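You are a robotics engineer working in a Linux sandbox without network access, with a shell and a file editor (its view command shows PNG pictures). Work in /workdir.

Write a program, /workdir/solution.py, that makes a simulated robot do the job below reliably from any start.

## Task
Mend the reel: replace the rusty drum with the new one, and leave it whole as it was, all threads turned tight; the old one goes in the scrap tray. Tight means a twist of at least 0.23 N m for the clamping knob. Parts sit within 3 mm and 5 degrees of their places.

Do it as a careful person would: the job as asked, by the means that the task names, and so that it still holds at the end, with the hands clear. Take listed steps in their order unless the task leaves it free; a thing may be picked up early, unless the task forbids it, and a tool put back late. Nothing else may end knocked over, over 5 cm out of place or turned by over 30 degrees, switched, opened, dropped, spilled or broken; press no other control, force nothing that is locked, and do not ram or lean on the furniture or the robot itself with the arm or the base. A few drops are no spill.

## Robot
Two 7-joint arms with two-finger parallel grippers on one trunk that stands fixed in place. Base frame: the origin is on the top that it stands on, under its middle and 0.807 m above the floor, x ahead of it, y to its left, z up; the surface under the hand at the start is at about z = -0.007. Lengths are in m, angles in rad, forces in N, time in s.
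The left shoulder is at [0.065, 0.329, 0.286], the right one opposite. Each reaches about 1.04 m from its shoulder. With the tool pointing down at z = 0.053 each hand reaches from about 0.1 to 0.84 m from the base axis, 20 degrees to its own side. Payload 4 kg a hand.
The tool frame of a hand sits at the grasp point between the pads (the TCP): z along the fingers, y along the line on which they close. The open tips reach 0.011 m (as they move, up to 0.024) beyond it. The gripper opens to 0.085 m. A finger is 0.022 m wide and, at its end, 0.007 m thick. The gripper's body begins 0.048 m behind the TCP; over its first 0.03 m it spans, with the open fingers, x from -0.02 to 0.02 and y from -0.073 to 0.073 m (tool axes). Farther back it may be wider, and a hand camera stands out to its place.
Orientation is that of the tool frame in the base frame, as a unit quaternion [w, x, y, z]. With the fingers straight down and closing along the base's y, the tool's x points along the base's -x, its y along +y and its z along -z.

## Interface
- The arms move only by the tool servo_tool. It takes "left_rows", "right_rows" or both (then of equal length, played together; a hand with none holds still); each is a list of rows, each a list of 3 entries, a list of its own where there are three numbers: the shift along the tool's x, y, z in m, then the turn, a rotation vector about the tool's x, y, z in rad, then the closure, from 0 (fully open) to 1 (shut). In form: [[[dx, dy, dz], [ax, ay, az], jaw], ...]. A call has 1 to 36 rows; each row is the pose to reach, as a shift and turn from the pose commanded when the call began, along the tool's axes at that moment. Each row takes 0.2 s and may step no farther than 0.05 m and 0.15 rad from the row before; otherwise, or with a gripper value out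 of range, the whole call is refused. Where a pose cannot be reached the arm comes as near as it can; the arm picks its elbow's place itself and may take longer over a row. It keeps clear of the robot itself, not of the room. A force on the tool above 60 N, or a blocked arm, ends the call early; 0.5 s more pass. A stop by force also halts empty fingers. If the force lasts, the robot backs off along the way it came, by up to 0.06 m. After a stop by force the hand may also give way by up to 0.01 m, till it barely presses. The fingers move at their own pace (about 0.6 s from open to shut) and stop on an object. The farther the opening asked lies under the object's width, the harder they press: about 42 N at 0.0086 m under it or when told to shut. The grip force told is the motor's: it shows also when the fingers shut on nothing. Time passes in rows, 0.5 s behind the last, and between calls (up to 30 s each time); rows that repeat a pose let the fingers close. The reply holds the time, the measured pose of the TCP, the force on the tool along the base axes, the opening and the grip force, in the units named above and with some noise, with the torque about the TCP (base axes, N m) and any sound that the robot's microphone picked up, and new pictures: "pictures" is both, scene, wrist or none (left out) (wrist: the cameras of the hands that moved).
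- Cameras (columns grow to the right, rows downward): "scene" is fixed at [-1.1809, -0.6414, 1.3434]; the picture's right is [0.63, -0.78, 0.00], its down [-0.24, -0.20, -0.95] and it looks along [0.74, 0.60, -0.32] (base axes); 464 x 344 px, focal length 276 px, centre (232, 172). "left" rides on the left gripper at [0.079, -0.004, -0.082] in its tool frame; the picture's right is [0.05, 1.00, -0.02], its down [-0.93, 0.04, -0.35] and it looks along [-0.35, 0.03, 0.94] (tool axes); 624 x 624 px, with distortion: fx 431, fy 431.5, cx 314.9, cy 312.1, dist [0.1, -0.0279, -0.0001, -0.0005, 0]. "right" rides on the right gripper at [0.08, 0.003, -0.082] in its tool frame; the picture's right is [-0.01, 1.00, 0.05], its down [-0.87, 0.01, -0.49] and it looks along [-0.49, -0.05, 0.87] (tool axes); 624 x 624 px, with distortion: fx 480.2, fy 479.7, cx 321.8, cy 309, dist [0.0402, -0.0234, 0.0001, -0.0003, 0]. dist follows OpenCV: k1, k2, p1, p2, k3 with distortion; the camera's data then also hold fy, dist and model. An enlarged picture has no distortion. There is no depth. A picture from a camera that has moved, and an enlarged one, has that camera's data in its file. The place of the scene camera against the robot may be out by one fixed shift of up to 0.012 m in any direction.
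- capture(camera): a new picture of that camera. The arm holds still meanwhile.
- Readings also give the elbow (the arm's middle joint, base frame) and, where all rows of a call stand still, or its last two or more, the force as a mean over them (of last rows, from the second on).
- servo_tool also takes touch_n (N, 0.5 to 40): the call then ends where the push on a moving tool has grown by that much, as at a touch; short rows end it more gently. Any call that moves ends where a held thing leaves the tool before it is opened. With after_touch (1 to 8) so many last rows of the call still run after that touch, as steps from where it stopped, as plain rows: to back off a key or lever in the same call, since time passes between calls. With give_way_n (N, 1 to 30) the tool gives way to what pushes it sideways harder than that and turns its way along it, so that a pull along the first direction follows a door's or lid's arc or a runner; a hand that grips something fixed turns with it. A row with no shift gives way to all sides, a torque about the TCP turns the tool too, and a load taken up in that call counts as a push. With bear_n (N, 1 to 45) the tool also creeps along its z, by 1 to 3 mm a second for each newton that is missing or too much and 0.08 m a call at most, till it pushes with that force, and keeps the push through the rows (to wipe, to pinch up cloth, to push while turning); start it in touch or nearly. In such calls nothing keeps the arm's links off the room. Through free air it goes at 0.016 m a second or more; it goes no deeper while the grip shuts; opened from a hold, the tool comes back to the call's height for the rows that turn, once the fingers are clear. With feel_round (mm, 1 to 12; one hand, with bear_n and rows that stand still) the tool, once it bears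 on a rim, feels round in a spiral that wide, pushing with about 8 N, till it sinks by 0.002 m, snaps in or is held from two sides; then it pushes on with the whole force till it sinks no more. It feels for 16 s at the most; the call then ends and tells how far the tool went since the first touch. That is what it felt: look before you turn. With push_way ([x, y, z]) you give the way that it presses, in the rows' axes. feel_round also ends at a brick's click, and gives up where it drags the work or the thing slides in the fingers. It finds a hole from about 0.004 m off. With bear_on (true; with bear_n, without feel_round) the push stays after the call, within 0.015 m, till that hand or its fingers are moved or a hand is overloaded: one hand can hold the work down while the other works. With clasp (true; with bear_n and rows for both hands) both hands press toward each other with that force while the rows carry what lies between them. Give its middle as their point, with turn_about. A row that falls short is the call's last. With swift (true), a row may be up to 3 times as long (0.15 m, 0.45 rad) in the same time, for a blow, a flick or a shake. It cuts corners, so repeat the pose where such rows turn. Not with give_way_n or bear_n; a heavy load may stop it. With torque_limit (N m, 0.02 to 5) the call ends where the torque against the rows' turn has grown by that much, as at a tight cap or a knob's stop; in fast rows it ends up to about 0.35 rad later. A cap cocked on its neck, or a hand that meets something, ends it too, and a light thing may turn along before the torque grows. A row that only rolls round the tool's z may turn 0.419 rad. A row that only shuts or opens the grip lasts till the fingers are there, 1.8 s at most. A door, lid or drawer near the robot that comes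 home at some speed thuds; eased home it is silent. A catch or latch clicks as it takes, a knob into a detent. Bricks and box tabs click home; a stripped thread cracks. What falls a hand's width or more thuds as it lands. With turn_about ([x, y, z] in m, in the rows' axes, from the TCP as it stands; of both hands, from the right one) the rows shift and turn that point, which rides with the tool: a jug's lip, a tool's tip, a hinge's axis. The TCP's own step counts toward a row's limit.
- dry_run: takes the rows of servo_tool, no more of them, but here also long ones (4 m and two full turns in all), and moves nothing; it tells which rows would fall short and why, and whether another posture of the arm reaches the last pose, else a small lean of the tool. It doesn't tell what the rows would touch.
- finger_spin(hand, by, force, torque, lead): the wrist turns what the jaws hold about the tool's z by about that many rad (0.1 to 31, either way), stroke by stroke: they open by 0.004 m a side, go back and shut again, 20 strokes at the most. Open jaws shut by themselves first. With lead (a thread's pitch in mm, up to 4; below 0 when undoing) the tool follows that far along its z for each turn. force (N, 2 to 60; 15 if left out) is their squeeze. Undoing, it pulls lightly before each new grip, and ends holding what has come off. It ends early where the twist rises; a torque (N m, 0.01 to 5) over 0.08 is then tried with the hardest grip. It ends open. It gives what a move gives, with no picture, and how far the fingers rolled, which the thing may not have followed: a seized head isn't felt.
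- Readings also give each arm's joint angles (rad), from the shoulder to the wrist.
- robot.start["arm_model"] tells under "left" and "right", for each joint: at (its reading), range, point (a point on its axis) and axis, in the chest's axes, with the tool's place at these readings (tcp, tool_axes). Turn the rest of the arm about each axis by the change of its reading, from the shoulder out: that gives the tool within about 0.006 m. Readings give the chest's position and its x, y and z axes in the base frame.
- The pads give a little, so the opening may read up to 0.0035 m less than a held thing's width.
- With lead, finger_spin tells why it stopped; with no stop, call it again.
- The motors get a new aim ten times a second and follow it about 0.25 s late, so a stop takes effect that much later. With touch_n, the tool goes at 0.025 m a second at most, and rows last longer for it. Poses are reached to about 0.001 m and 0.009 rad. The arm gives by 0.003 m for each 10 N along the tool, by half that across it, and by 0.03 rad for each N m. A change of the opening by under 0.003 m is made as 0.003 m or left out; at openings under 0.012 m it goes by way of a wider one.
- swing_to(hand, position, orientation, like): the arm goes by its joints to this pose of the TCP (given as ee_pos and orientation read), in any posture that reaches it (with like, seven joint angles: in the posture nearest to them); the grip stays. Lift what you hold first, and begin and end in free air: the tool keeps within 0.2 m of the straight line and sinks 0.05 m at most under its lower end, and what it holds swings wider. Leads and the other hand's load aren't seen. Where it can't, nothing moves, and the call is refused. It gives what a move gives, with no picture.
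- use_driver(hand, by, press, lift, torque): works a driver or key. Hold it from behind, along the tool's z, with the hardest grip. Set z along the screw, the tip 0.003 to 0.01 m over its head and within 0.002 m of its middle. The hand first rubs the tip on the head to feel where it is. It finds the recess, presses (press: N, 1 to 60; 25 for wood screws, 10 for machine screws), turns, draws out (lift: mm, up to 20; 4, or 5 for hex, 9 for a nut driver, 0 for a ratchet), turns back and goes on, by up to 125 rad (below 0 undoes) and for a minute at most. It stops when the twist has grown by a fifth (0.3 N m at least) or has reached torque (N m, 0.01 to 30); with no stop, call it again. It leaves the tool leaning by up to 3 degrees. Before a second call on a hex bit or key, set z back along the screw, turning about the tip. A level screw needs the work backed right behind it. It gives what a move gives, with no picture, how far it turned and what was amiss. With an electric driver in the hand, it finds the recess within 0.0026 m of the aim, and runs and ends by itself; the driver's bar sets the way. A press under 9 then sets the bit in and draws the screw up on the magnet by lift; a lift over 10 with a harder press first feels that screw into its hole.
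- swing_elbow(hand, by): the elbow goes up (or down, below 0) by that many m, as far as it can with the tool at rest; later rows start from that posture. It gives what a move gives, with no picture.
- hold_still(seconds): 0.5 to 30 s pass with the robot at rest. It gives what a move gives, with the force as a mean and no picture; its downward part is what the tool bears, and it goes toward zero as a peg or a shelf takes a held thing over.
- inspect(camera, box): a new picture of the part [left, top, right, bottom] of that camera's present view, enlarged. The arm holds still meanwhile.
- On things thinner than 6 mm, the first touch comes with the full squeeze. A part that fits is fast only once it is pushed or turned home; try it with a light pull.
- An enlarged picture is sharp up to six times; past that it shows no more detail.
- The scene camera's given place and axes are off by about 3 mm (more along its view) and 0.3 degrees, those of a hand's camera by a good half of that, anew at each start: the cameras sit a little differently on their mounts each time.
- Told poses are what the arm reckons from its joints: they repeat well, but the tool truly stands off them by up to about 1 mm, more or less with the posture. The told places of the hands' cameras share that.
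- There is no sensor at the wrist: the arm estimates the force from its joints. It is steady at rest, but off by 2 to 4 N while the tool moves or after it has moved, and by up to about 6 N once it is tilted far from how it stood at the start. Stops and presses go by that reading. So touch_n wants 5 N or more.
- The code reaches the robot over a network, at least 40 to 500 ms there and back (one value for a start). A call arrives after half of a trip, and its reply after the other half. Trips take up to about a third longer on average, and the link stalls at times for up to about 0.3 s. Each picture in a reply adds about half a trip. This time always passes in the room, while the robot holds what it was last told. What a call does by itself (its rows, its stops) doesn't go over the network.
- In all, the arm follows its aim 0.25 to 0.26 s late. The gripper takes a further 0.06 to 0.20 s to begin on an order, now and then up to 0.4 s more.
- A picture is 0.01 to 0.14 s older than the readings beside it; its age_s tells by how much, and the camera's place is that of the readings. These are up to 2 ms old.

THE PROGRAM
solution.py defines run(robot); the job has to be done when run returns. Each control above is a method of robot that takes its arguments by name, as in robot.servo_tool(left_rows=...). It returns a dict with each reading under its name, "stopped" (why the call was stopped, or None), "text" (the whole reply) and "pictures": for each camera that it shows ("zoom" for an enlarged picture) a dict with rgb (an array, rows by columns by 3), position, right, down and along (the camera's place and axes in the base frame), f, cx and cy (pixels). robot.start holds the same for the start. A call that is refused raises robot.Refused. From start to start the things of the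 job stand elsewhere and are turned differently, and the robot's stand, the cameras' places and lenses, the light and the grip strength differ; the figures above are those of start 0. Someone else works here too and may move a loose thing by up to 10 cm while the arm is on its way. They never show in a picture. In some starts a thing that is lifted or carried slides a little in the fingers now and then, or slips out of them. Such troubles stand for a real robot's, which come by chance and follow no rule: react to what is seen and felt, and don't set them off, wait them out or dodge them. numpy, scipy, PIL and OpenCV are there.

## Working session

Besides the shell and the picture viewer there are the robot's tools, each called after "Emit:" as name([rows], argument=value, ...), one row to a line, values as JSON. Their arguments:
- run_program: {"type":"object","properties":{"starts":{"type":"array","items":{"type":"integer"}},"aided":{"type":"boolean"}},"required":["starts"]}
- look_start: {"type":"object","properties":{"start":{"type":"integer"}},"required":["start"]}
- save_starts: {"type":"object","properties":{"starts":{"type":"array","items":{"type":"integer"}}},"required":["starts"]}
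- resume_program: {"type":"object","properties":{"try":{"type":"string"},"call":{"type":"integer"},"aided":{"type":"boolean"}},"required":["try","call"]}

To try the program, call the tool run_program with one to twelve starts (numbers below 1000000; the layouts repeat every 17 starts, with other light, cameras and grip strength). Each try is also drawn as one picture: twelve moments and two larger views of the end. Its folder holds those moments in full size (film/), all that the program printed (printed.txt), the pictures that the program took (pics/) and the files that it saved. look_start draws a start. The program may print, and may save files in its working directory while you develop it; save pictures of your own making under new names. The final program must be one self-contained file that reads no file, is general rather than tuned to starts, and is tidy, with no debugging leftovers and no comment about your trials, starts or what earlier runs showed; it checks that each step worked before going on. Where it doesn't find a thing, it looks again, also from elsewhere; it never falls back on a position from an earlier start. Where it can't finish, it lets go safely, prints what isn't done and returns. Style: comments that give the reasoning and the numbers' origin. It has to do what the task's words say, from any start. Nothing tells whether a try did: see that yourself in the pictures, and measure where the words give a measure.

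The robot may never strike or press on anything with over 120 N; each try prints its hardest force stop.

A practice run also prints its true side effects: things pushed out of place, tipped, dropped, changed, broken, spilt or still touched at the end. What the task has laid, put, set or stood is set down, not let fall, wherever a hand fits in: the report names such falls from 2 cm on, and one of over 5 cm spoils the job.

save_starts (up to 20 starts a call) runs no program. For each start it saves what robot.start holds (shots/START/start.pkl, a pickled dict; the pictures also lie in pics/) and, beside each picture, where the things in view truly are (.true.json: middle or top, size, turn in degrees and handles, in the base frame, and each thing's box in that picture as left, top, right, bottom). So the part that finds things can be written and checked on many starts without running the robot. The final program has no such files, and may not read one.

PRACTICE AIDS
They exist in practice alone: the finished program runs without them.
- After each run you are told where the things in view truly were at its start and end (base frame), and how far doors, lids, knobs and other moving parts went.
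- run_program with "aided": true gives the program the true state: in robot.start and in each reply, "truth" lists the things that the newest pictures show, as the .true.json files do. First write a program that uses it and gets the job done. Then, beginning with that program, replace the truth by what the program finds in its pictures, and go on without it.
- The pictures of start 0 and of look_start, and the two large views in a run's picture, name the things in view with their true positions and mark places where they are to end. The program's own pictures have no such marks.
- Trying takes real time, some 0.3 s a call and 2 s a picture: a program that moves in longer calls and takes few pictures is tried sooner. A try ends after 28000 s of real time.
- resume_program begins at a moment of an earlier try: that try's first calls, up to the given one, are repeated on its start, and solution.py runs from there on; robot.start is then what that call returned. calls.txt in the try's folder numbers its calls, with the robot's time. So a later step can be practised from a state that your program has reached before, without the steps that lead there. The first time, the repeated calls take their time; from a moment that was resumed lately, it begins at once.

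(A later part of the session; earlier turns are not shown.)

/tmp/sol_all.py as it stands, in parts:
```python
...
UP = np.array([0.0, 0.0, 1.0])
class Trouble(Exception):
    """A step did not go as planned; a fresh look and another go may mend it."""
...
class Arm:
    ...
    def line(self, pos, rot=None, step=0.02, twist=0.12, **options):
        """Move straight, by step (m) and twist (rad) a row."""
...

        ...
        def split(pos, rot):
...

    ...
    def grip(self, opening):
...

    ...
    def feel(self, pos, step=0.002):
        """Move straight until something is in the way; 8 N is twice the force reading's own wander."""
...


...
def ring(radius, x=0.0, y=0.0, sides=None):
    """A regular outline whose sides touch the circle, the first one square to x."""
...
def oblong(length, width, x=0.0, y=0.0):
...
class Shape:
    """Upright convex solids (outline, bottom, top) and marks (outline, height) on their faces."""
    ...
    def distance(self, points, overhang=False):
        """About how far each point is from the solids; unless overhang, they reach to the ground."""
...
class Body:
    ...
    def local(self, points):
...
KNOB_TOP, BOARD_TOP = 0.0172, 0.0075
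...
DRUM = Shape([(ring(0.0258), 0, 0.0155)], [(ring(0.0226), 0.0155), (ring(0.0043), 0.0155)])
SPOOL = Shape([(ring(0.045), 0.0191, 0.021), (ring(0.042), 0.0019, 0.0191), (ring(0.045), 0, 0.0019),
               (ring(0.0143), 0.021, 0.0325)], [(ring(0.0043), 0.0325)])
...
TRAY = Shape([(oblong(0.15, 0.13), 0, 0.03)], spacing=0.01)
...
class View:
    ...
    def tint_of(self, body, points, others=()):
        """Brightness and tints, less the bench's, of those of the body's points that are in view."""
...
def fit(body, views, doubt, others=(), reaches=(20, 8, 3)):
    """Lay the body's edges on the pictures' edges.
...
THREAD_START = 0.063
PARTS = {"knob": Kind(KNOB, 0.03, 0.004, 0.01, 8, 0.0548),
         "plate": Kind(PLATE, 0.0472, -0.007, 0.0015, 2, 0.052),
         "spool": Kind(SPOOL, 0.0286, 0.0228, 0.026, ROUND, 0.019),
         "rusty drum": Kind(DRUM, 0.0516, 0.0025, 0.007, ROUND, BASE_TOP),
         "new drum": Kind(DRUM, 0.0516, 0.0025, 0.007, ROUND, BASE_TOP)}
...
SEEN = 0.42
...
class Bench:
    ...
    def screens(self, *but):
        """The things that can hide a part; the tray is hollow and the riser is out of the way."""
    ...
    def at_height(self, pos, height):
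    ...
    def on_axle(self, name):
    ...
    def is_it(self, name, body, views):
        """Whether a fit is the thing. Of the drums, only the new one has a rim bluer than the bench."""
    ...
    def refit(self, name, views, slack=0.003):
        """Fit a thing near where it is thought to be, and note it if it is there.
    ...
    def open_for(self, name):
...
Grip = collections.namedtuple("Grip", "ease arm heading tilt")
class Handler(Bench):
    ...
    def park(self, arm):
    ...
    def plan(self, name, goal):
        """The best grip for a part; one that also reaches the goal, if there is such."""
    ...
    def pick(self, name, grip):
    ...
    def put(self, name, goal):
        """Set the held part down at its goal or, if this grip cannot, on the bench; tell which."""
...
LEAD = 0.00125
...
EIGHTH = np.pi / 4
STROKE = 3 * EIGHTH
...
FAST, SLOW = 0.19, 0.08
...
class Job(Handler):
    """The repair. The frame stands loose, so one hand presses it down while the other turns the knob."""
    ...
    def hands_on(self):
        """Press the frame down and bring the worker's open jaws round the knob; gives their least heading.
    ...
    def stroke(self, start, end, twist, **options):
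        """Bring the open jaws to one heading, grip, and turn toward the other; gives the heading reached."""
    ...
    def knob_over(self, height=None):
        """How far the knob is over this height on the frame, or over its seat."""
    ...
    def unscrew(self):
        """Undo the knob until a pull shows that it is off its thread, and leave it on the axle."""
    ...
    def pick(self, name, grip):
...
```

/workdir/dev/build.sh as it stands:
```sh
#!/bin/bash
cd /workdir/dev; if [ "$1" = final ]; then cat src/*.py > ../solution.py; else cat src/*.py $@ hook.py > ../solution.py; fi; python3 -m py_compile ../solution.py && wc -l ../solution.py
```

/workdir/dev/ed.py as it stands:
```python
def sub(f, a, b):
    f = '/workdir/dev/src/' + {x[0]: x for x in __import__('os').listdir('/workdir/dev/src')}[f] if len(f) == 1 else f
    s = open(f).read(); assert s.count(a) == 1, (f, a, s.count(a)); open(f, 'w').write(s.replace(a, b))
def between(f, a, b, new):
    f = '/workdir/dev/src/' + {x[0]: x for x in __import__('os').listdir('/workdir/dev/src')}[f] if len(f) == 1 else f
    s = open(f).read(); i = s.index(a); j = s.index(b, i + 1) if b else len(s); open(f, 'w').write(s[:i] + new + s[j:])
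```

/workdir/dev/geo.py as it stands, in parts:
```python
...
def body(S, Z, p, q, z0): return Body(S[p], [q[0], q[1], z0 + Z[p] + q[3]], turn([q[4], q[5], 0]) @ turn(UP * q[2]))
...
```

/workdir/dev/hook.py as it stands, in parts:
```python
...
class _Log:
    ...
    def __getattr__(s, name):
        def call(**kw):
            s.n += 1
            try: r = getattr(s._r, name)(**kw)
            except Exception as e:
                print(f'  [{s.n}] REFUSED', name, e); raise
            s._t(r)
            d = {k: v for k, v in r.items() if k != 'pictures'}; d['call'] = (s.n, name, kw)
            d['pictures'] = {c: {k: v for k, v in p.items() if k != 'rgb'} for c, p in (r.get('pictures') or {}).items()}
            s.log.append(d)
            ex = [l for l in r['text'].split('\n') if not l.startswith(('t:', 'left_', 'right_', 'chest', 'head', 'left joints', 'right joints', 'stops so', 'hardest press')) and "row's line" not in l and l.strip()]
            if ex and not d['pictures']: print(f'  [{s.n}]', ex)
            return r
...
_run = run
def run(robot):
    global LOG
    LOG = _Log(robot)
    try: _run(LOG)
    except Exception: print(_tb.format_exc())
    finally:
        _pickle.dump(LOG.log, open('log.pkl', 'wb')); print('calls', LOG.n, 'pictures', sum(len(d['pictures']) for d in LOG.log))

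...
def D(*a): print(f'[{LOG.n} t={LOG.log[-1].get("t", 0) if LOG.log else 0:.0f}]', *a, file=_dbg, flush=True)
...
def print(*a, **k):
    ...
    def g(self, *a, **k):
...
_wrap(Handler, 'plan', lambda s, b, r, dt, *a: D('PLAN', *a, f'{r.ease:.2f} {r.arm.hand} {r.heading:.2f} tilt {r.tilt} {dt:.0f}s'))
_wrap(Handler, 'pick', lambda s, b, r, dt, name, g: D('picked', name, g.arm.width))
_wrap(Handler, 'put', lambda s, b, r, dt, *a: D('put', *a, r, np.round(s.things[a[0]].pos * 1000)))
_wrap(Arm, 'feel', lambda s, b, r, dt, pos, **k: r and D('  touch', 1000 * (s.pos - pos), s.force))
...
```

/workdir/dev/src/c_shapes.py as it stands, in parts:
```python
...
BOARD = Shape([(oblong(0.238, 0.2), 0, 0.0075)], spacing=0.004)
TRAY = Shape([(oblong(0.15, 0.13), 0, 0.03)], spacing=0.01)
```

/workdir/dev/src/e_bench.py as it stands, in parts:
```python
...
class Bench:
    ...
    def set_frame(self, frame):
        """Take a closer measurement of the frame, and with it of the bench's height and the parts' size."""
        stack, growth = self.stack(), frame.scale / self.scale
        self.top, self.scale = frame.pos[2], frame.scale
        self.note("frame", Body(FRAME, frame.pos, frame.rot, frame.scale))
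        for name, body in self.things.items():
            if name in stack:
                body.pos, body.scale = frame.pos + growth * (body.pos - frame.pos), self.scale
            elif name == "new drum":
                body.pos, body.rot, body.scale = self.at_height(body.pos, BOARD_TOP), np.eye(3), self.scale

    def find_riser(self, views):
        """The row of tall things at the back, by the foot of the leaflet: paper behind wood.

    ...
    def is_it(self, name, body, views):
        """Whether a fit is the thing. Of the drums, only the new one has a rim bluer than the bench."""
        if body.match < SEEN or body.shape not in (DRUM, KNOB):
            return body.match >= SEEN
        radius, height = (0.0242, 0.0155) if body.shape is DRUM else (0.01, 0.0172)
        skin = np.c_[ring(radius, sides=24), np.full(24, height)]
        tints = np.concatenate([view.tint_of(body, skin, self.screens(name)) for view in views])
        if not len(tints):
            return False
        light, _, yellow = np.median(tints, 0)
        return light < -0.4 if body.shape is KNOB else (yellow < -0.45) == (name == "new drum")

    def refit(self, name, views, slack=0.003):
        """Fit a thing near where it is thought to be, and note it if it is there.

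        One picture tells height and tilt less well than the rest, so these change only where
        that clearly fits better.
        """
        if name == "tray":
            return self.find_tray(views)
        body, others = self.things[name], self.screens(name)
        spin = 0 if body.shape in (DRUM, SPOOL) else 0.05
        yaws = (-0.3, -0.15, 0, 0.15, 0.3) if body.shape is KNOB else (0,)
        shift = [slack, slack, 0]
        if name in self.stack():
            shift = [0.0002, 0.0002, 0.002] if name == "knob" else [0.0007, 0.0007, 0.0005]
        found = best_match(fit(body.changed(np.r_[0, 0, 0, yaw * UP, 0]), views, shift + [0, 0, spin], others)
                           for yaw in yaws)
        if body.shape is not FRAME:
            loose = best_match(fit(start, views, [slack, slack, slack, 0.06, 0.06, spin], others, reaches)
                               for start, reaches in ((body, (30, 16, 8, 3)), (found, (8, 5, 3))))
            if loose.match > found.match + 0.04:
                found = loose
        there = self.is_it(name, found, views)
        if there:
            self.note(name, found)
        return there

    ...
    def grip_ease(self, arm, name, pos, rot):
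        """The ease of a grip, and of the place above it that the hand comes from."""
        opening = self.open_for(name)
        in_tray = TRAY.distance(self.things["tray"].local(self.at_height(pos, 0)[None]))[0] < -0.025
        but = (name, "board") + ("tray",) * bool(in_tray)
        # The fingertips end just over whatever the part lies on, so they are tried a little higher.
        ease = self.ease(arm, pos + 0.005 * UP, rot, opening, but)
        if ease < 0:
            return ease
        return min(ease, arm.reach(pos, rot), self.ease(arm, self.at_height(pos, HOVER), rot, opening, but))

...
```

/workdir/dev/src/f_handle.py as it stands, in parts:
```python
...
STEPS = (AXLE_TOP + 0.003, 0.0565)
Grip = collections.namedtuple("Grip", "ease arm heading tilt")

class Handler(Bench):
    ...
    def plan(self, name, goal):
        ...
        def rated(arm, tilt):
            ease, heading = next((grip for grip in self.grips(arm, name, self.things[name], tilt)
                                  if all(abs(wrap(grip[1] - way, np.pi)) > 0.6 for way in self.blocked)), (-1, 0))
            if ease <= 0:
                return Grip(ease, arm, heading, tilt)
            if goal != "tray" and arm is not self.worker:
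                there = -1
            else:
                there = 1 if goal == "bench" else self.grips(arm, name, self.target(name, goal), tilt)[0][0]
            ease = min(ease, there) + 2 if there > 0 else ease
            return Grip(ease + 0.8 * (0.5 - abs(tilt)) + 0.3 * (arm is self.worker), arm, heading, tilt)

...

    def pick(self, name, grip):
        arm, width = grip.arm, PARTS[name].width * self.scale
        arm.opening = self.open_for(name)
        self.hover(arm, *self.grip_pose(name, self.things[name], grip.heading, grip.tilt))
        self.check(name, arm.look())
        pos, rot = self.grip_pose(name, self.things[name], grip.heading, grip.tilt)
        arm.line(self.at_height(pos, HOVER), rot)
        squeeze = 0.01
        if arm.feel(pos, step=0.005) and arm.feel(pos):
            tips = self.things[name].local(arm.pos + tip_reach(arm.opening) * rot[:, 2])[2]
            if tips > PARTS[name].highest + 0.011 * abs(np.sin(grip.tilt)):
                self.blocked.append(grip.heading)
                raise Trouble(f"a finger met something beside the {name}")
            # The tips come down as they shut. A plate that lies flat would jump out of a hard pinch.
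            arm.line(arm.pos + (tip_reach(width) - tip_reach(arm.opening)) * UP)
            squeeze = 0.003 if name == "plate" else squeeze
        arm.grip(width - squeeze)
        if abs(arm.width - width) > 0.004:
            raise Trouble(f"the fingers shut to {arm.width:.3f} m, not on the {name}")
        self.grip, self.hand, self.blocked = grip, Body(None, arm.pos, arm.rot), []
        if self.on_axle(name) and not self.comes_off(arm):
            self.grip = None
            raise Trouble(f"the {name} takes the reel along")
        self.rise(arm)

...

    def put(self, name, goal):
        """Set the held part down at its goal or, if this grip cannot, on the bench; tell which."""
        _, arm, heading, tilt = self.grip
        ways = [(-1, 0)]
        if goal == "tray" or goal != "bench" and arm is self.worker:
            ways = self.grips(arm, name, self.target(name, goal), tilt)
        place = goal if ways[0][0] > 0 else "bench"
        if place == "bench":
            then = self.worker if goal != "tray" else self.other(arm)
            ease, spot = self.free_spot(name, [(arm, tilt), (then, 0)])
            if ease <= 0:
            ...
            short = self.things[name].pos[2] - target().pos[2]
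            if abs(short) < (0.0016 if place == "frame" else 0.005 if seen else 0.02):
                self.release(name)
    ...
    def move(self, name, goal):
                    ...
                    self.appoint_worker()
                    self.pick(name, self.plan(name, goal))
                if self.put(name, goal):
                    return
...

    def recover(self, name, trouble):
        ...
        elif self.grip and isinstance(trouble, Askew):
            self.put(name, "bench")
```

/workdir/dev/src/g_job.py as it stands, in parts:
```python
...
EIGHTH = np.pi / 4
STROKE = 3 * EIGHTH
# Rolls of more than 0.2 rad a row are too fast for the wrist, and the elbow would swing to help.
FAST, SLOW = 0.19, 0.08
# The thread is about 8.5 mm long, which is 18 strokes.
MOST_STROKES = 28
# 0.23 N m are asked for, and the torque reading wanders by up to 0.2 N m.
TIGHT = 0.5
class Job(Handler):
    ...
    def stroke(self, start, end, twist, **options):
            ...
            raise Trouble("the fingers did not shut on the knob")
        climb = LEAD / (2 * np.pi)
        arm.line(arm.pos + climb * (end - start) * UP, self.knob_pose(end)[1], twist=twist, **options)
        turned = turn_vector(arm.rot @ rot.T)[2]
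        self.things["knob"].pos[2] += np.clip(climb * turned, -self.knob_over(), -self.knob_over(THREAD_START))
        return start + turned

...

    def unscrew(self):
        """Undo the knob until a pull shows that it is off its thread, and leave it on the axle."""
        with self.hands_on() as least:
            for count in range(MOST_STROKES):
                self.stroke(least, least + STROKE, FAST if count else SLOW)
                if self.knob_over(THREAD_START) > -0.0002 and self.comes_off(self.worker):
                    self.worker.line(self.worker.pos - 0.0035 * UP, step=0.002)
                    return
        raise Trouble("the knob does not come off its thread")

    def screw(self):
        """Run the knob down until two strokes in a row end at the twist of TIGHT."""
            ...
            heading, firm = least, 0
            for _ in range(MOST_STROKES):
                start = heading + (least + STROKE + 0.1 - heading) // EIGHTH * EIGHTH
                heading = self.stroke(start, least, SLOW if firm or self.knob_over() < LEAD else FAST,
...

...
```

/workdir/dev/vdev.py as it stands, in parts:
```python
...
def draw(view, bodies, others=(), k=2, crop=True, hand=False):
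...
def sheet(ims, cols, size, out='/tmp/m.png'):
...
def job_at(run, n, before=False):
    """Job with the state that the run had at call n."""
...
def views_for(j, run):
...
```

```bash
cd /workdir/dev; cat > /tmp/e.py <<'E'
from ed import *
sub('c','''TRAY = Shape([(oblong(0.15, 0.13), 0, 0.03)], spacing=0.01)''','''TRAY = Shape([(oblong(0.15, 0.13), 0, 0.003)] + [(oblong(0.006, 0.13, x=x), 0, 0.03) for x in (-0.072, 0.072)]
             + [(oblong(0.15, 0.006, y=y), 0, 0.03) for y in (-0.062, 0.062)], spacing=1)''')
sub('e','''        in_tray = TRAY.distance(self.things["tray"].local(self.at_height(pos, 0)[None]))[0] < -0.025
        but = (name, "board") + ("tray",) * bool(in_tray)
''','')
sub('e','''        opening = self.open_for(name)
''','''        opening, but = self.open_for(name), (name, "board")
''')
sub('e','''self.at_height(body.pos, BOARD_TOP), np.eye(3), self.scale
''','''self.at_height(body.pos, BOARD_TOP), np.eye(3), self.scale
            elif name not in PARTS:
                body.pos[2] = self.top
''')
between('g','    def unscrew','    def screw','''    def unscrew(self):
        """Undo the knob and leave it loose on the axle; one turn more than its height asks for makes sure."""
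        with self.hands_on() as least:
            for count in range(3 + max(0, round(-self.knob_over(THREAD_START) / CLIMB))):
                self.stroke(least, least + STROKE, FAST if count else SLOW)
        if self.knob_over(THREAD_START) < -0.002:
            raise Trouble("the knob has not come up its thread")

''')
sub('g','''            for _ in range(MOST_STROKES):
''','''            # Up to a turn may pass before the thread takes; the rest of the strokes are for tightening.
            for _ in range(8 + round(self.knob_over() / CLIMB)):
''')
sub('g','''# The thread is about 8.5 mm long, which is 18 strokes.
MOST_STROKES = 28
''','')
sub('g','''STROKE = 3 * EIGHTH
''','''STROKE, CLIMB = 3 * EIGHTH, 3 / 8 * LEAD
''')
sub('g','''        climb = LEAD / (2 * np.pi)
        arm.line(arm.pos + climb * (end - start) * UP,''','''        arm.line(arm.pos + CLIMB * (end - start) / STROKE * UP,''')
sub('g','np.clip(climb * turned,','np.clip(CLIMB * turned / STROKE,')
between('g','''

def run(robot)''','','''
    def give_up(self):
        """Lay down what is held, on the bench or else wherever the hand is, and take the hands away."""
        if self.grip:
            with contextlib.suppress(Trouble):
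                self.put(self.grip.name, "bench")
        for arm in self.arms:
            with contextlib.suppress(Trouble):
                if self.grip and self.grip.arm is arm:
                    arm.feel(self.at_height(arm.pos, 0))
                    arm.grip(self.open_for(self.grip.name))
                self.park(arm)


def run(robot):
    job = Job(robot)
    steps = [("find the reel, the new drum and the scrap tray", job.survey),
             ("take the knob off", job.move, "knob", "bench"),
             ("take the side plate off", job.move, "plate", "knob"),
             ("take the spool off", job.move, "spool", "bench"),
             ("put the rusty drum in the scrap tray", job.move, "rusty drum", "tray"),
             ("put the new drum on", job.move, "new drum", "frame"),
             ("put the spool back", job.move, "spool", "frame"),
             ("put the side plate back", job.move, "plate", "frame"),
             ("put the knob back and tighten it", job.close_up)]
    for done, (_, step, *details) in enumerate(steps):
        try:
            step(*details)
        except Trouble as trouble:
            job.give_up()
            print(f"Giving up, as {trouble}. Not done: {'; '.join(left[0] for left in steps[done:])}.")
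            return
    print("The reel is mended.")
''')
sub('f','"Grip", "ease arm heading tilt"','"Grip", "ease name arm heading tilt"')
sub('f','return Grip(ease, arm, heading, tilt)','return Grip(ease, name, arm, heading, tilt)')
sub('f','0.3 * (arm is self.worker), arm, heading, tilt)','0.3 * (arm is self.worker), name, arm, heading, tilt)')
sub('f','''    def put(self, name, goal):''','''    def put(self, goal):''')
sub('f','_, arm, heading, tilt = self.grip','_, name, arm, heading, tilt = self.grip')
sub('f','''    def pick(self, name, grip):
        arm, width = grip.arm, PARTS[name].width * self.scale''','''    def pick(self, grip):
        name, arm, width = grip.name, grip.arm, PARTS[grip.name].width * self.scale''')
sub('f','self.pick(name, self.plan(name, goal))','self.pick(self.plan(name, goal))')
sub('f','if self.put(name, goal):','if self.put(goal):')
sub('f','self.put(name, "bench")','self.put("bench")')
sub('g','self.put(self.grip.name, "bench")','self.put("bench")')
sub('g','''    def pick(self, name, grip):
        if name == "knob" and self.on_axle(name):
            self.unscrew()
        super().pick(name, grip)''','''    def pick(self, grip):
        if grip.name == "knob" and self.on_axle("knob"):
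            self.unscrew()
        super().pick(grip)''')
h='/workdir/dev/hook.py'
sub(h,"lambda s, b, r, dt, name, g: D('picked', name, g.arm.width)","lambda s, b, r, dt, g: (setattr(s, 'lastname', g.name), D('picked', g.name, g.arm.width))")
sub(h,"D('put', *a, r, np.round(s.things[a[0]].pos * 1000))","D('put', s.lastname, *a, r, np.round(s.things[s.lastname].pos * 1000))")
sub(h,"if ex and not d['pictures']: print(f'  [{s.n}]', ex)","if ex and not d['pictures']: (D if any(w in ex[0] for w in ('torque grew', 'left the tool', 'touch')) else print)(f'  [{s.n}]', ex)")
sub(h,"print(f'  [{s.n}] REFUSED', name, e)","D('REFUSED', name, e)")
E
python3 - < /tmp/e.py && ./build.sh; cd ..; for s in 0 3 6 8 14 10; do grep -E "PLAN" runs/025_start$s/dbg.txt | head -9 | cut -d' ' -f4- | sed 's/ [0-9]*s$//' | tr '\n' ';'; echo; done; cat runs/025_start*/dbg.txt | grep -E "  fit" | awk '{for(i=1;i<=NF;i++) if($i=="ok"||$i=="FAILED"){ if ($(i+1)<0.55||$i=="FAILED") print}}' | cut -c1-140 | head -20
```

```text
1471 ../solution.py
knob bench 3.70 right 0.00 tilt 0;plate knob 3.69 right 0.00 tilt 0;spool bench 3.70 right 5.76 tilt 0;rusty drum tray 3.40 right 5.76 tilt 0;new drum frame 3.40 right 1.05 tilt -0.35;spool frame 3.66 right 5.76 tilt 0;plate frame 3.69 right 0.00 tilt 0;knob frame 3.70 right 0.00 tilt 0;
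knob bench 3.70 right 5.50 tilt 0;plate knob 3.68 right 0.00 tilt 0;spool bench 3.70 right 6.02 tilt 0;rusty drum tray 3.22 left 3.14 tilt -0.2;rusty drum tray 3.22 left 1.83 tilt -0.2;new drum frame 3.69 right 1.05 tilt 0;spool frame 3.69 right 6.02 tilt 0;plate frame 3.65 right 0.00 tilt 0;knob frame 3.69 right 5.50 tilt 0;
knob bench 3.70 right 4.71 tilt 0;knob bench 3.70 right 4.71 tilt 0;plate knob 3.67 right 0.00 tilt 0;spool bench 3.70 right 5.24 tilt 0;rusty drum tray 3.69 right 5.76 tilt 0;new drum frame 3.41 right 0.00 tilt -0.35;spool frame 3.70 right 5.24 tilt 0;plate frame 3.67 right 0.00 tilt 0;knob frame 3.69 right 4.71 tilt 0;
knob bench 3.70 right 0.00 tilt 0;plate knob 3.69 right 0.00 tilt 0;spool bench 3.70 right 5.76 tilt 0;rusty drum tray 3.70 right 5.76 tilt 0;new drum frame 3.33 right 0.26 tilt -0.35;spool frame 3.67 right 5.76 tilt 0;plate frame 3.69 right 0.00 tilt 0;knob frame 3.69 right 0.00 tilt 0;
knob bench 3.54 right 0.00 tilt 0.2;plate knob 3.53 right 0.00 tilt 0.2;plate knob 3.53 right 0.00 tilt 0.2;spool bench 3.54 right 5.76 tilt 0.2;rusty drum tray 2.51 left 3.40 tilt -0.5;new drum frame 3.41 right 1.31 tilt 0.35;spool frame 3.52 right 6.02 tilt 0.2;plate frame 3.53 right 0.00 tilt 0.2;knob frame 3.53 right 0.00 tilt 0.2;
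knob bench 3.69 right 0.79 tilt 0;plate knob 3.68 right 0.00 tilt 0;spool bench 3.70 right 0.00 tilt 0;rusty drum tray 1.70 right 0.00 tilt 0;rusty drum tray 1.54 right 6.02 tilt -0.2;rusty drum tray 1.53 right 6.02 tilt -0.2;rusty drum tray 1.53 right 6.02 tilt -0.2;rusty drum tray 1.53 right 6.02 tilt -0.2;rusty drum tray 1.53 right 6.02 tilt -0.2;
[212 t=511]   fit tray ok 0.00 d [ 2.   2.  -2.2] dyaw 0.0 tilt 0.0 h 0.0 TRUE err [3.  3.  0.3] tilt 0
[149 t=389]   fit knob FAILED 0.00 d [0. 0. 0.] dyaw 0.0 tilt 0.5 h 99.1 TRUE err [0.3 0.7 0.4] tilt 0
[149 t=389]   fit knob FAILED 0.00 d [0. 0. 0.] dyaw 0.0 tilt 11.9 h 99.5 TRUE err [4.  1.6 0.7] tilt 0
[149 t=389]   fit knob FAILED 0.00 d [0. 0. 0.] dyaw 0.0 tilt 11.0 h 99.7 TRUE err [-3.3 -0.3  0.9] tilt 0
[149 t=389]   fit knob FAILED 0.00 d [0. 0. 0.] dyaw 0.0 tilt 0.5 h 93.3 TRUE err [ 0.3  0.7 -5.6] tilt 0
[149 t=389]   fit knob FAILED 0.00 d [0. 0. 0.] dyaw 0.0 tilt 11.9 h 93.7 TRUE err [ 4.   1.6 -5.3] tilt 0
[149 t=389]   fit knob FAILED 0.00 d [0. 0. 0.] dyaw 0.0 tilt 11.0 h 93.9 TRUE err [-3.3 -0.3 -5.1] tilt 0
[155 t=401]   fit knob FAILED 0.00 d [0. 0. 0.] dyaw 0.0 tilt 0.4 h 0.1 TRUE err [ 0.5  0.8 -0.1] tilt 0
[155 t=401]   fit knob FAILED 0.00 d [0. 0. 0.] dyaw 0.0 tilt 11.8 h 0.5 TRUE err [4.1 1.7 0.2] tilt 0
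[155 t=401]   fit knob FAILED 0.00 d [0. 0. 0.] dyaw 0.0 tilt 11.1 h 0.7 TRUE err [-3.2 -0.2  0.4] tilt 0
[155 t=401]   fit knob FAILED 0.00 d [0. 0. 0.] dyaw 0.0 tilt 0.4 h -5.7 TRUE err [ 0.5  0.8 -6.1] tilt 0
[155 t=401]   fit knob FAILED 0.00 d [0. 0. 0.] dyaw 0.0 tilt 11.8 h -5.2 TRUE err [ 4.1  1.7 -5.8] tilt 0
[155 t=401]   fit knob FAILED 0.00 d [0. 0. 0.] dyaw 0.0 tilt 11.1 h -5.1 TRUE err [-3.2 -0.2 -5.6] tilt 0
[156 t=416]   fit plate ok 0.54 d [-0.1  0.2  0.3] dyaw -0.0 tilt 0.0 h 52.3 
[164 t=428]   fit plate ok 0.52 d [ 0.1 -0.6  0.6] dyaw -0.3 tilt 0.6 h 52.9 
[215 t=536]   fit tray ok 0.00 d [-8.  -6.  -0.3] dyaw 0.0 tilt 0.0 h 0.0 
[284 t=679]   fit plate ok 0.45 d [ 0.5 -0.8  0.3] dyaw 0.3 tilt 2.3 h 53.4 
[222 t=538]   fit tray ok 0.00 d [-2.  -4.   4.9] dyaw 0.0 tilt 0.0 h 0.0 TRUE err [ 0.  -4.   0.1] tilt 0
[297 t=666]   fit plate ok 0.51 d [0.2 0.1 0. ] dyaw -0.0 tilt 0.2 h 53.3 TRUE err [-0.2  0.8  0.7] tilt 0
[236 t=618]   fit tray ok 0.00 d [-4.  -4.   3.2] dyaw 0.0 tilt 0.0 h 0.0 TRUE err [-3. -4.  2.] tilt 0
```

```bash
cd /workdir/dev; grep -c FAILED ../runs/025_start*/dbg.txt; cat > t_show.py <<'E'
from vdev import *
ims=[]
for spec in sys.argv[1:]:
    run,n,name=spec.split(':'); n=int(n); j=job_at(run,n,True); v=views_for(j,run)[n]
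    b=j.things[name]; o=j.screens(name); spin=0 if b.shape in (DRUM,SPOOL) else .05
    f=fit(b,[v],[.002,.002,.001,.02,.02,spin],o); ok=j.refit(name,[v]); print(spec,f'{f.match:.2f} ev {f.evidence:.0f}',j.is_it(name,f,[v]),ok,f'{j.things[name].match:.2f}')
    if name=='knob': print(np.median(v.tint_of(f,np.c_[ring(.01,sides=24),np.full(24,.0172)]),0))
    ims.append(draw(v,[j.things[name] if ok else f],o))
sheet(ims,min(len(ims),3),420)
E
python3 t_show.py 025_start10:149:knob 025_start10:155:knob 025_start14:284:plate 025_start14:164:plate 025_start3:297:plate
```

```text
../runs/025_start0/dbg.txt:0
../runs/025_start10/dbg.txt:12
../runs/025_start14/dbg.txt:0
../runs/025_start3/dbg.txt:0
../runs/025_start6/dbg.txt:0
../runs/025_start8/dbg.txt:0
025_start10:149:knob 0.96 ev 132 False False 0.00
[-0.3044 -0.1912 -0.4589]
025_start10:155:knob 0.79 ev 108 False False 0.00
[-0.3841 -0.1822 -0.4585]
025_start14:284:plate 0.47 ev 121 True True 0.53
025_start14:164:plate 0.52 ev 133 True True 0.51
025_start3:297:plate 0.52 ev 104 True True 0.51
```

View /tmp/m.png

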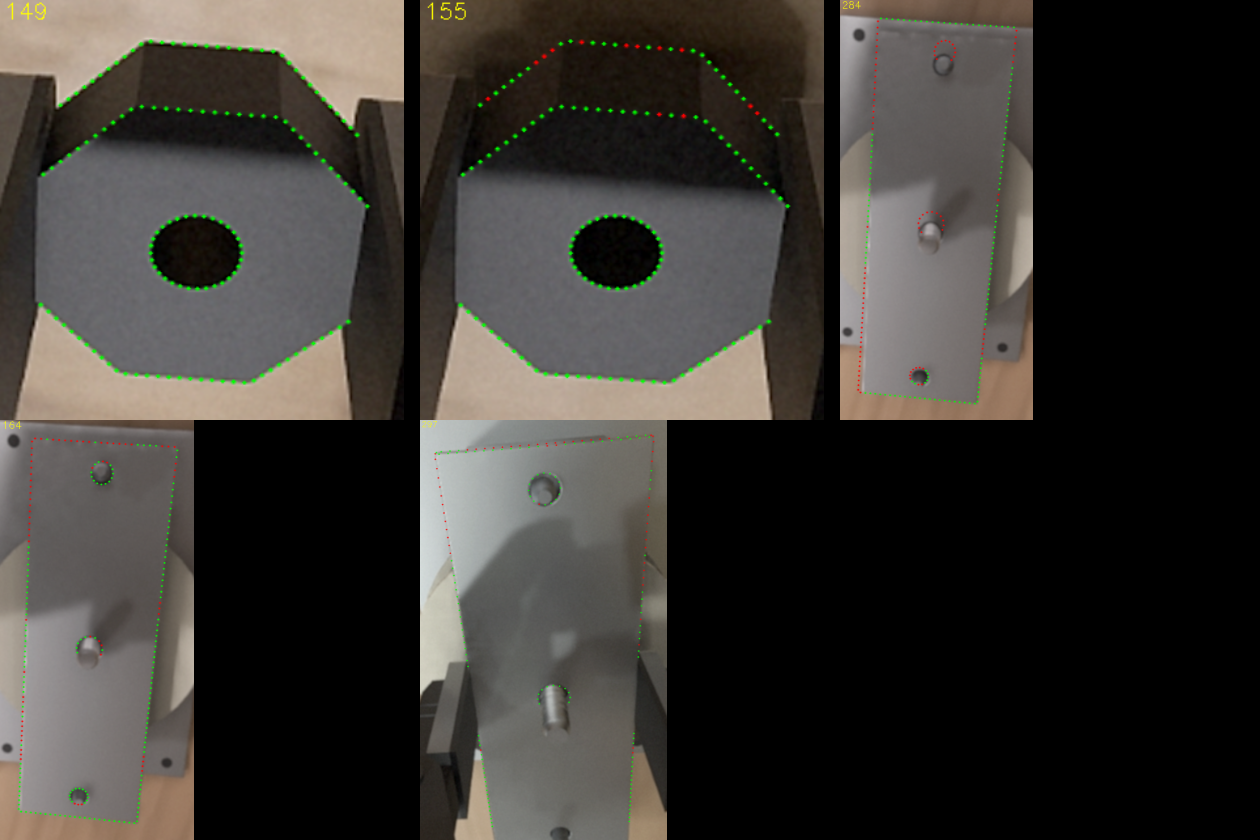

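```bash
cd /workdir/dev; cat > /tmp/e.py <<'E'
from ed import *
sub('e','''        there = self.is_it(name, found, views)
''','''        # Over the frame, which is of the same steel, the plate's edges are faint.
        there = found.match > (0.75 * SEEN if name == "plate" else SEEN)
''')
sub('e','''loose.match > found.match + 0.04''','''loose.match > found.match + 0.06''')
sub('e','''return light < -0.4 if''','''return light < -0.25 if''')
sub('f','(0.0016 if place','(0.0019 if place')
E
python3 - < /tmp/e.py && ./build.sh
```

```text
1472 ../solution.py
```

Emit:
run_program(starts=[27,18,19,21,22,24,26,28,29,30,32,33], aided=true)

```text
start 27: the program ran to its end; ended at 996 s after 402 calls; force stops 0; side effects: none; picture: runs/026_start27/film.png
truly, at the start (base frame, m): reel frame middle [0.308, 0.295, 0.027], turned -118.0 degrees; new drum middle [0.345, 0.146, 0.007], turned 0.0 degrees; strap spool middle [0.308, 0.295, 0.028], turned -118.0 degrees; side plate middle [0.308, 0.295, 0.046], turned -118.0 degrees; clamping knob middle [0.308, 0.295, 0.058], turned 68.0 degrees; reel scrap top [0.182, 0.502, -0.005], turned -63.0 degrees; reel leaflet middle [0.545, 0.29, 0.258], turned -85.0 degrees; reel parts board middle [0.302, 0.033, 0.0], turned -89.0 degrees; postage label printer print button middle [0.562, -0.098, 0.087], slid to -0.0 (shut 0.0, open 0.002); leaflet riser middle [0.526, 0.288, 0.058], turned -85.0 degrees; label roll lid middle [0.638, -0.062, 0.091], turned to -0.0 degrees (shut 0.0, open 100.0); postage label printer middle [0.591, -0.067, 0.038], turned -84.0 degrees; punch lever middle [0.54, 0.737, 0.259], turned to -0.0 degrees (shut 0.0, open 60.0); scrap tray middle [0.182, 0.502, 0.005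], turned -63.0 degrees; postage label printer cord middle [0.728, -0.121, 0.041]
truly, at the end (base frame, m): reel frame middle [0.309, 0.294, 0.027], turned -118.0 degrees; new drum middle [0.309, 0.294, 0.003], turned -13.0 degrees; strap spool middle [0.309, 0.295, 0.028], turned -119.0 degrees; side plate middle [0.309, 0.295, 0.046], turned -119.0 degrees; clamping knob middle [0.309, 0.294, 0.057], turned -96.0 degrees; reel scrap top [0.182, 0.502, -0.005], turned -63.0 degrees; small blue t-shirt middle [0.103, -0.519, 0.025], its own corners (two of the hem, then the upper outer ends) [[0.024, -0.535, -0.008], [0.094, -0.516, -0.008], [0.161, -0.611, -0.008], [0.041, -0.449, -0.008]], the middle of its top edge [0.192, -0.534, -0.001], 19% lying open; calculator plus key middle [0.258, -0.562, 0.005], slid to -0.0 (shut 0.0, open 0.002); scrap tray middle [0.182, 0.502, 0.005], turned -63.0 degrees; calculator equals key middle [0.253, -0.533, 0.005], slid to -0.0 (shut 0.0, open 0.002); calculator zero key middle [0.248, -0.503, 0.005], slid to -0.0 (shut 0.0, open 0.002); calculator minus key middle [0.287, -0.557, 0.008], slid to -0.0 (shut 0.0, open 0.002); calculator three key middle [0.281, -0.528, 0.008], slid to -0.0 (shut 0.0, open 0.002); calculator clear key middle [0.243, -0.474, 0.005], slid to -0.0 (shut 0.0, open 0.002); calculator two key middle [0.276, -0.498, 0.008], slid to -0.0 (shut 0.0, open 0.002); calculator times key middle [0.315, -0.553, 0.011], slid to -0.0 (shut 0.0, open 0.002)
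truly, parts that move: postage label printer print button slides from 0 (shut) to 2 (open) mm: -0 at the start, -0 to -0 on the way, -0 at the end; label roll lid turns from 0 (shut) to 100 (open) degrees: -0 at the start, -0 to -0 on the way, -0 at the end; punch lever turns from 0 (shut) to 60 (open) degrees: -0 at the start, -0 to -0 on the way, -0 at the end; punch waste drawer slides from 0 (shut) to 112 (open) mm: 0 at the start, 0 to 0 on the way, 0 at the end; postal scale tare button slides from 0 (shut) to 2 (open) mm: -0 at the start, -0 to -0 on the way, -0 at the end; calculator seven key slides from 0 (shut) to 2 (open) mm: -0 at the start, -0 to -0 on the way, -0 at the end; calculator four key slides from 0 (shut) to 2 (open) mm: -0 at the start, -0 to -0 on the way, -0 at the end; calculator one key slides from 0 (shut) to 2 (open) mm: -0 at the start, -0 to -0 on the way, -0 at the end
The reel is mended.
calls 402 pictures 52

start 18: the program ran to its end; ended at 986 s after 405 calls; force stops 0; side effects: none; picture: runs/026_start18/film.png
truly, at the start (base frame, m): reel frame middle [0.217, -0.054, 0.034], turned -111.0 degrees; new drum middle [0.355, -0.241, 0.015], turned 124.0 degrees; strap spool middle [0.217, -0.054, 0.035], turned -111.0 degrees; side plate middle [0.217, -0.054, 0.053], turned -111.0 degrees; reel scrap top [0.281, 0.229, 0.004], turned -90.0 degrees; postage label printer print button middle [0.596, -0.39, 0.091], slid to -0.0 (shut 0.0, open 0.002); reel leaflet middle [0.633, -0.023, 0.267], turned -87.0 degrees; reel parts board middle [0.345, -0.311, 0.008], turned -106.0 degrees; label roll lid middle [0.67, -0.362, 0.094], turned to -0.0 degrees (shut 0.0, open 100.0); postage label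 printer middle [0.625, -0.363, 0.044], turned -88.0 degrees; leaflet riser middle [0.615, -0.025, 0.067], turned -87.0 degrees; scrap tray middle [0.281, 0.229, 0.014], turned -90.0 degrees; punch lever middle [0.635, 0.442, 0.283], turned to -0.0 degrees (shut 0.0, open 60.0); postage label printer cord middle [0.755, -0.426, 0.05]; postal scale middle [0.609, -0.589, 0.023], turned -88.0 degrees; punch waste drawer middle [0.54, 0.44, 0.012], slid to 0.0 (shut 0.0, open 0.118)
truly, at the end (base frame, m): reel frame middle [0.217, -0.056, 0.034], turned -113.0 degrees; strap spool middle [0.218, -0.056, 0.035], turned -105.0 degrees; side plate middle [0.218, -0.056, 0.053], turned -113.0 degrees; clamping knob middle [0.218, -0.056, 0.063], turned -102.0 degrees; rusty drum middle [0.28, 0.226, 0.011], turned -90.0 degrees; reel scrap top [0.281, 0.229, 0.004], turned -90.0 degrees; receipt pad middle [0.282, -0.603, 0.002], turned -85.0 degrees; small blue t-shirt middle [0.106, -0.78, 0.034], its own corners (two of the hem, then the upper outer ends) [[0.027, -0.79, 0.001], [0.097, -0.776, 0.001], [0.158, -0.876, 0.001], [0.049, -0.705, 0.001]], the middle of its top edge [0.194, -0.801, 0.008], 19% lying open; calculator clear key middle [0.249, -0.744, 0.014], slid to -0.0 (shut 0.0, open 0.002); calculator one key middle [0.278, -0.741, 0.017], slid to -0.0 (shut 0.0, open 0.002); calculator four key middle [0.307, -0.738, 0.019], slid to -0.0 (shut 0.0, open 0.002); calculator zero key middle [0.252, -0.774, 0.014], slid to -0.0 (shut 0.0, open 0.002); calculator seven key middle [0.335, -0.736, 0.022], slid to -0.0 (shut 0.0, open 0.002); calculator two key middle [0.281, -0.771, 0.017], slid to -0.0 (shut 0.0, open 0.002); calculator five key middle [0.309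, -0.768, 0.019], slid to -0.0 (shut 0.0, open 0.002); calculator equals key middle [0.255, -0.804, 0.014], slid to -0.0 (shut 0.0, open 0.002)
truly, parts that move: postage label printer print button slides from 0 (shut) to 2 (open) mm: -0 at the start, -0 to -0 on the way, -0 at the end; label roll lid turns from 0 (shut) to 100 (open) degrees: -0 at the start, -0 to -0 on the way, -0 at the end; punch lever turns from 0 (shut) to 60 (open) degrees: -0 at the start, -0 to -0 on the way, -0 at the end; punch waste drawer slides from 0 (shut) to 118 (open) mm: 0 at the start, 0 to 0 on the way, 0 at the end; calculator clear key slides from 0 (shut) to 2 (open) mm: -0 at the start, -0 to -0 on the way, -0 at the end; calculator one key slides from 0 (shut) to 2 (open) mm: -0 at the start, -0 to -0 on the way, -0 at the end; calculator four key slides from 0 (shut) to 2 (open) mm: -0 at the start, -0 to -0 on the way, -0 at the end; calculator zero key slides from 0 (shut) to 2 (open) mm: -0 at the start, -0 to -0 on the way, -0 at the end
The reel is mended.
calls 405 pictures 54

start 19: the program ran to its end; ended at 1642 s after 619 calls; force stops 0; side effects: none; picture: runs/026_start19/film.png
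truly, at the start (base frame, m): reel frame middle [0.199, -0.031, 0.031], turned -97.0 degrees; new drum middle [0.335, -0.355, 0.011], turned -67.0 degrees; strap spool middle [0.199, -0.031, 0.031], turned -97.0 degrees; side plate middle [0.199, -0.031, 0.049], turned -97.0 degrees; clamping knob middle [0.199, -0.031, 0.06], turned 113.0 degrees; reel scrap top [0.207, 0.227, 0.001], turned -102.0 degrees; reel leaflet middle [0.587, -0.042, 0.264], turned -87.0 degrees; leaflet riser middle [0.568, -0.043, 0.064], turned -87.0 degrees; postage label printer print button middle [0.563, -0.405, 0.092], slid to -0.0 (shut 0.0, open 0.002); reel parts board middle [0.344, -0.349, 0.005], turned -76.0 degrees; label roll lid middle [0.64, -0.373, 0.095], turned to -0.0 degrees (shut 0.0, open 100.0); postage label printer middle [0.593, -0.376, 0.043], turned -87.0 degrees; scrap tray middle [0.207, 0.227, 0.011], turned -102.0 degrees; postage label printer plug middle [0.752, -0.446, 0.165], turned -87.0 degrees; punch lever middle [0.578, 0.429, 0.283], turned to -0.0 degrees (shut 0.0, open 60.0)
truly, at the end (base frame, m): reel frame middle [0.2, -0.038, 0.031], turned -100.0 degrees; new drum middle [0.335, -0.355, 0.011], turned -67.0 degrees; strap spool middle [0.2, -0.038, 0.031], turned -100.0 degrees; side plate middle [0.2, -0.038, 0.049], turned -100.0 degrees; clamping knob middle [0.2, -0.038, 0.065], turned -94.0 degrees; reel scrap top [0.207, 0.227, 0.001], turned -102.0 degrees; receipt pad middle [0.258, -0.627, -0.001], turned -84.0 degrees; calculator clear key middle [0.229, -0.769, 0.01], slid to -0.0 (shut 0.0, open 0.002); calculator one key middle [0.258, -0.765, 0.013], slid to -0.0 (shut 0.0, open 0.002); calculator four key middle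 [0.287, -0.761, 0.016], slid to -0.0 (shut 0.0, open 0.002); calculator seven key middle [0.315, -0.758, 0.019], slid to -0.0 (shut 0.0, open 0.002); small blue t-shirt middle [0.088, -0.809, 0.03], its own corners (two of the hem, then the upper outer ends) [[0.009, -0.822, -0.002], [0.079, -0.805, -0.002], [0.142, -0.903, -0.003], [0.028, -0.736, -0.003]], the middle of its top edge [0.176, -0.827, 0.004], 19% lying open; calculator zero key middle [0.233, -0.799, 0.01], slid to -0.0 (shut 0.0, open 0.002); desk calculator middle [0.304, -0.804, 0.01], turned -83.0 degrees; reel parts board middle [0.344, -0.349, 0.005], turned -76.0 degrees; punch lever middle [0.578, 0.429, 0.283], turned to -0.0 degrees (shut 0.0, open 60.0)
truly, parts that move: postage label printer print button slides from 0 (shut) to 2 (open) mm: -0 at the start, -0 to -0 on the way, -0 at the end; label roll lid turns from 0 (shut) to 100 (open) degrees: -0 at the start, -0 to -0 on the way, -0 at the end; punch lever turns from 0 (shut) to 60 (open) degrees: -0 at the start, -0 to -0 on the way, -0 at the end; punch waste drawer slides from 0 (shut) to 120 (open) mm: 0 at the start, 0 to 0 on the way, 0 at the end; calculator one key slides from 0 (shut) to 2 (open) mm: -0 at the start, -0 to -0 on the way, -0 at the end; calculator clear key slides from 0 (shut) to 2 (open) mm: -0 at the start, -0 to -0 on the way, -0 at the end; calculator four key slides from 0 (shut) to 2 (open) mm: -0 at the start, -0 to -0 on the way, -0 at the end; calculator two key slides from 0 (shut) to 2 (open) mm: -0 at the start, -0 to -0 on the way, -0 at the end
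the knob has not come up its thread; trying again
the knob has not come up its thread; trying again
the knob has not come up its thread; trying again
the knob has not come up its thread; trying again
the knob has not come up its thread; trying again
the knob has not come up its thread; trying again
the knob has not come up its thread; trying again
the knob has not come up its thread; trying again
the knob has not come up its thread; trying again
the knob has not come up its thread; trying again
Giving up, as the knob could not be brought to the bench. Not done: take the knob off; take the side plate off; take the spool off; put the rusty drum in the scrap tray; put the new drum on; put the spool back; put the side plate back; put the knob back and tighten it.
calls 619 pictures 44

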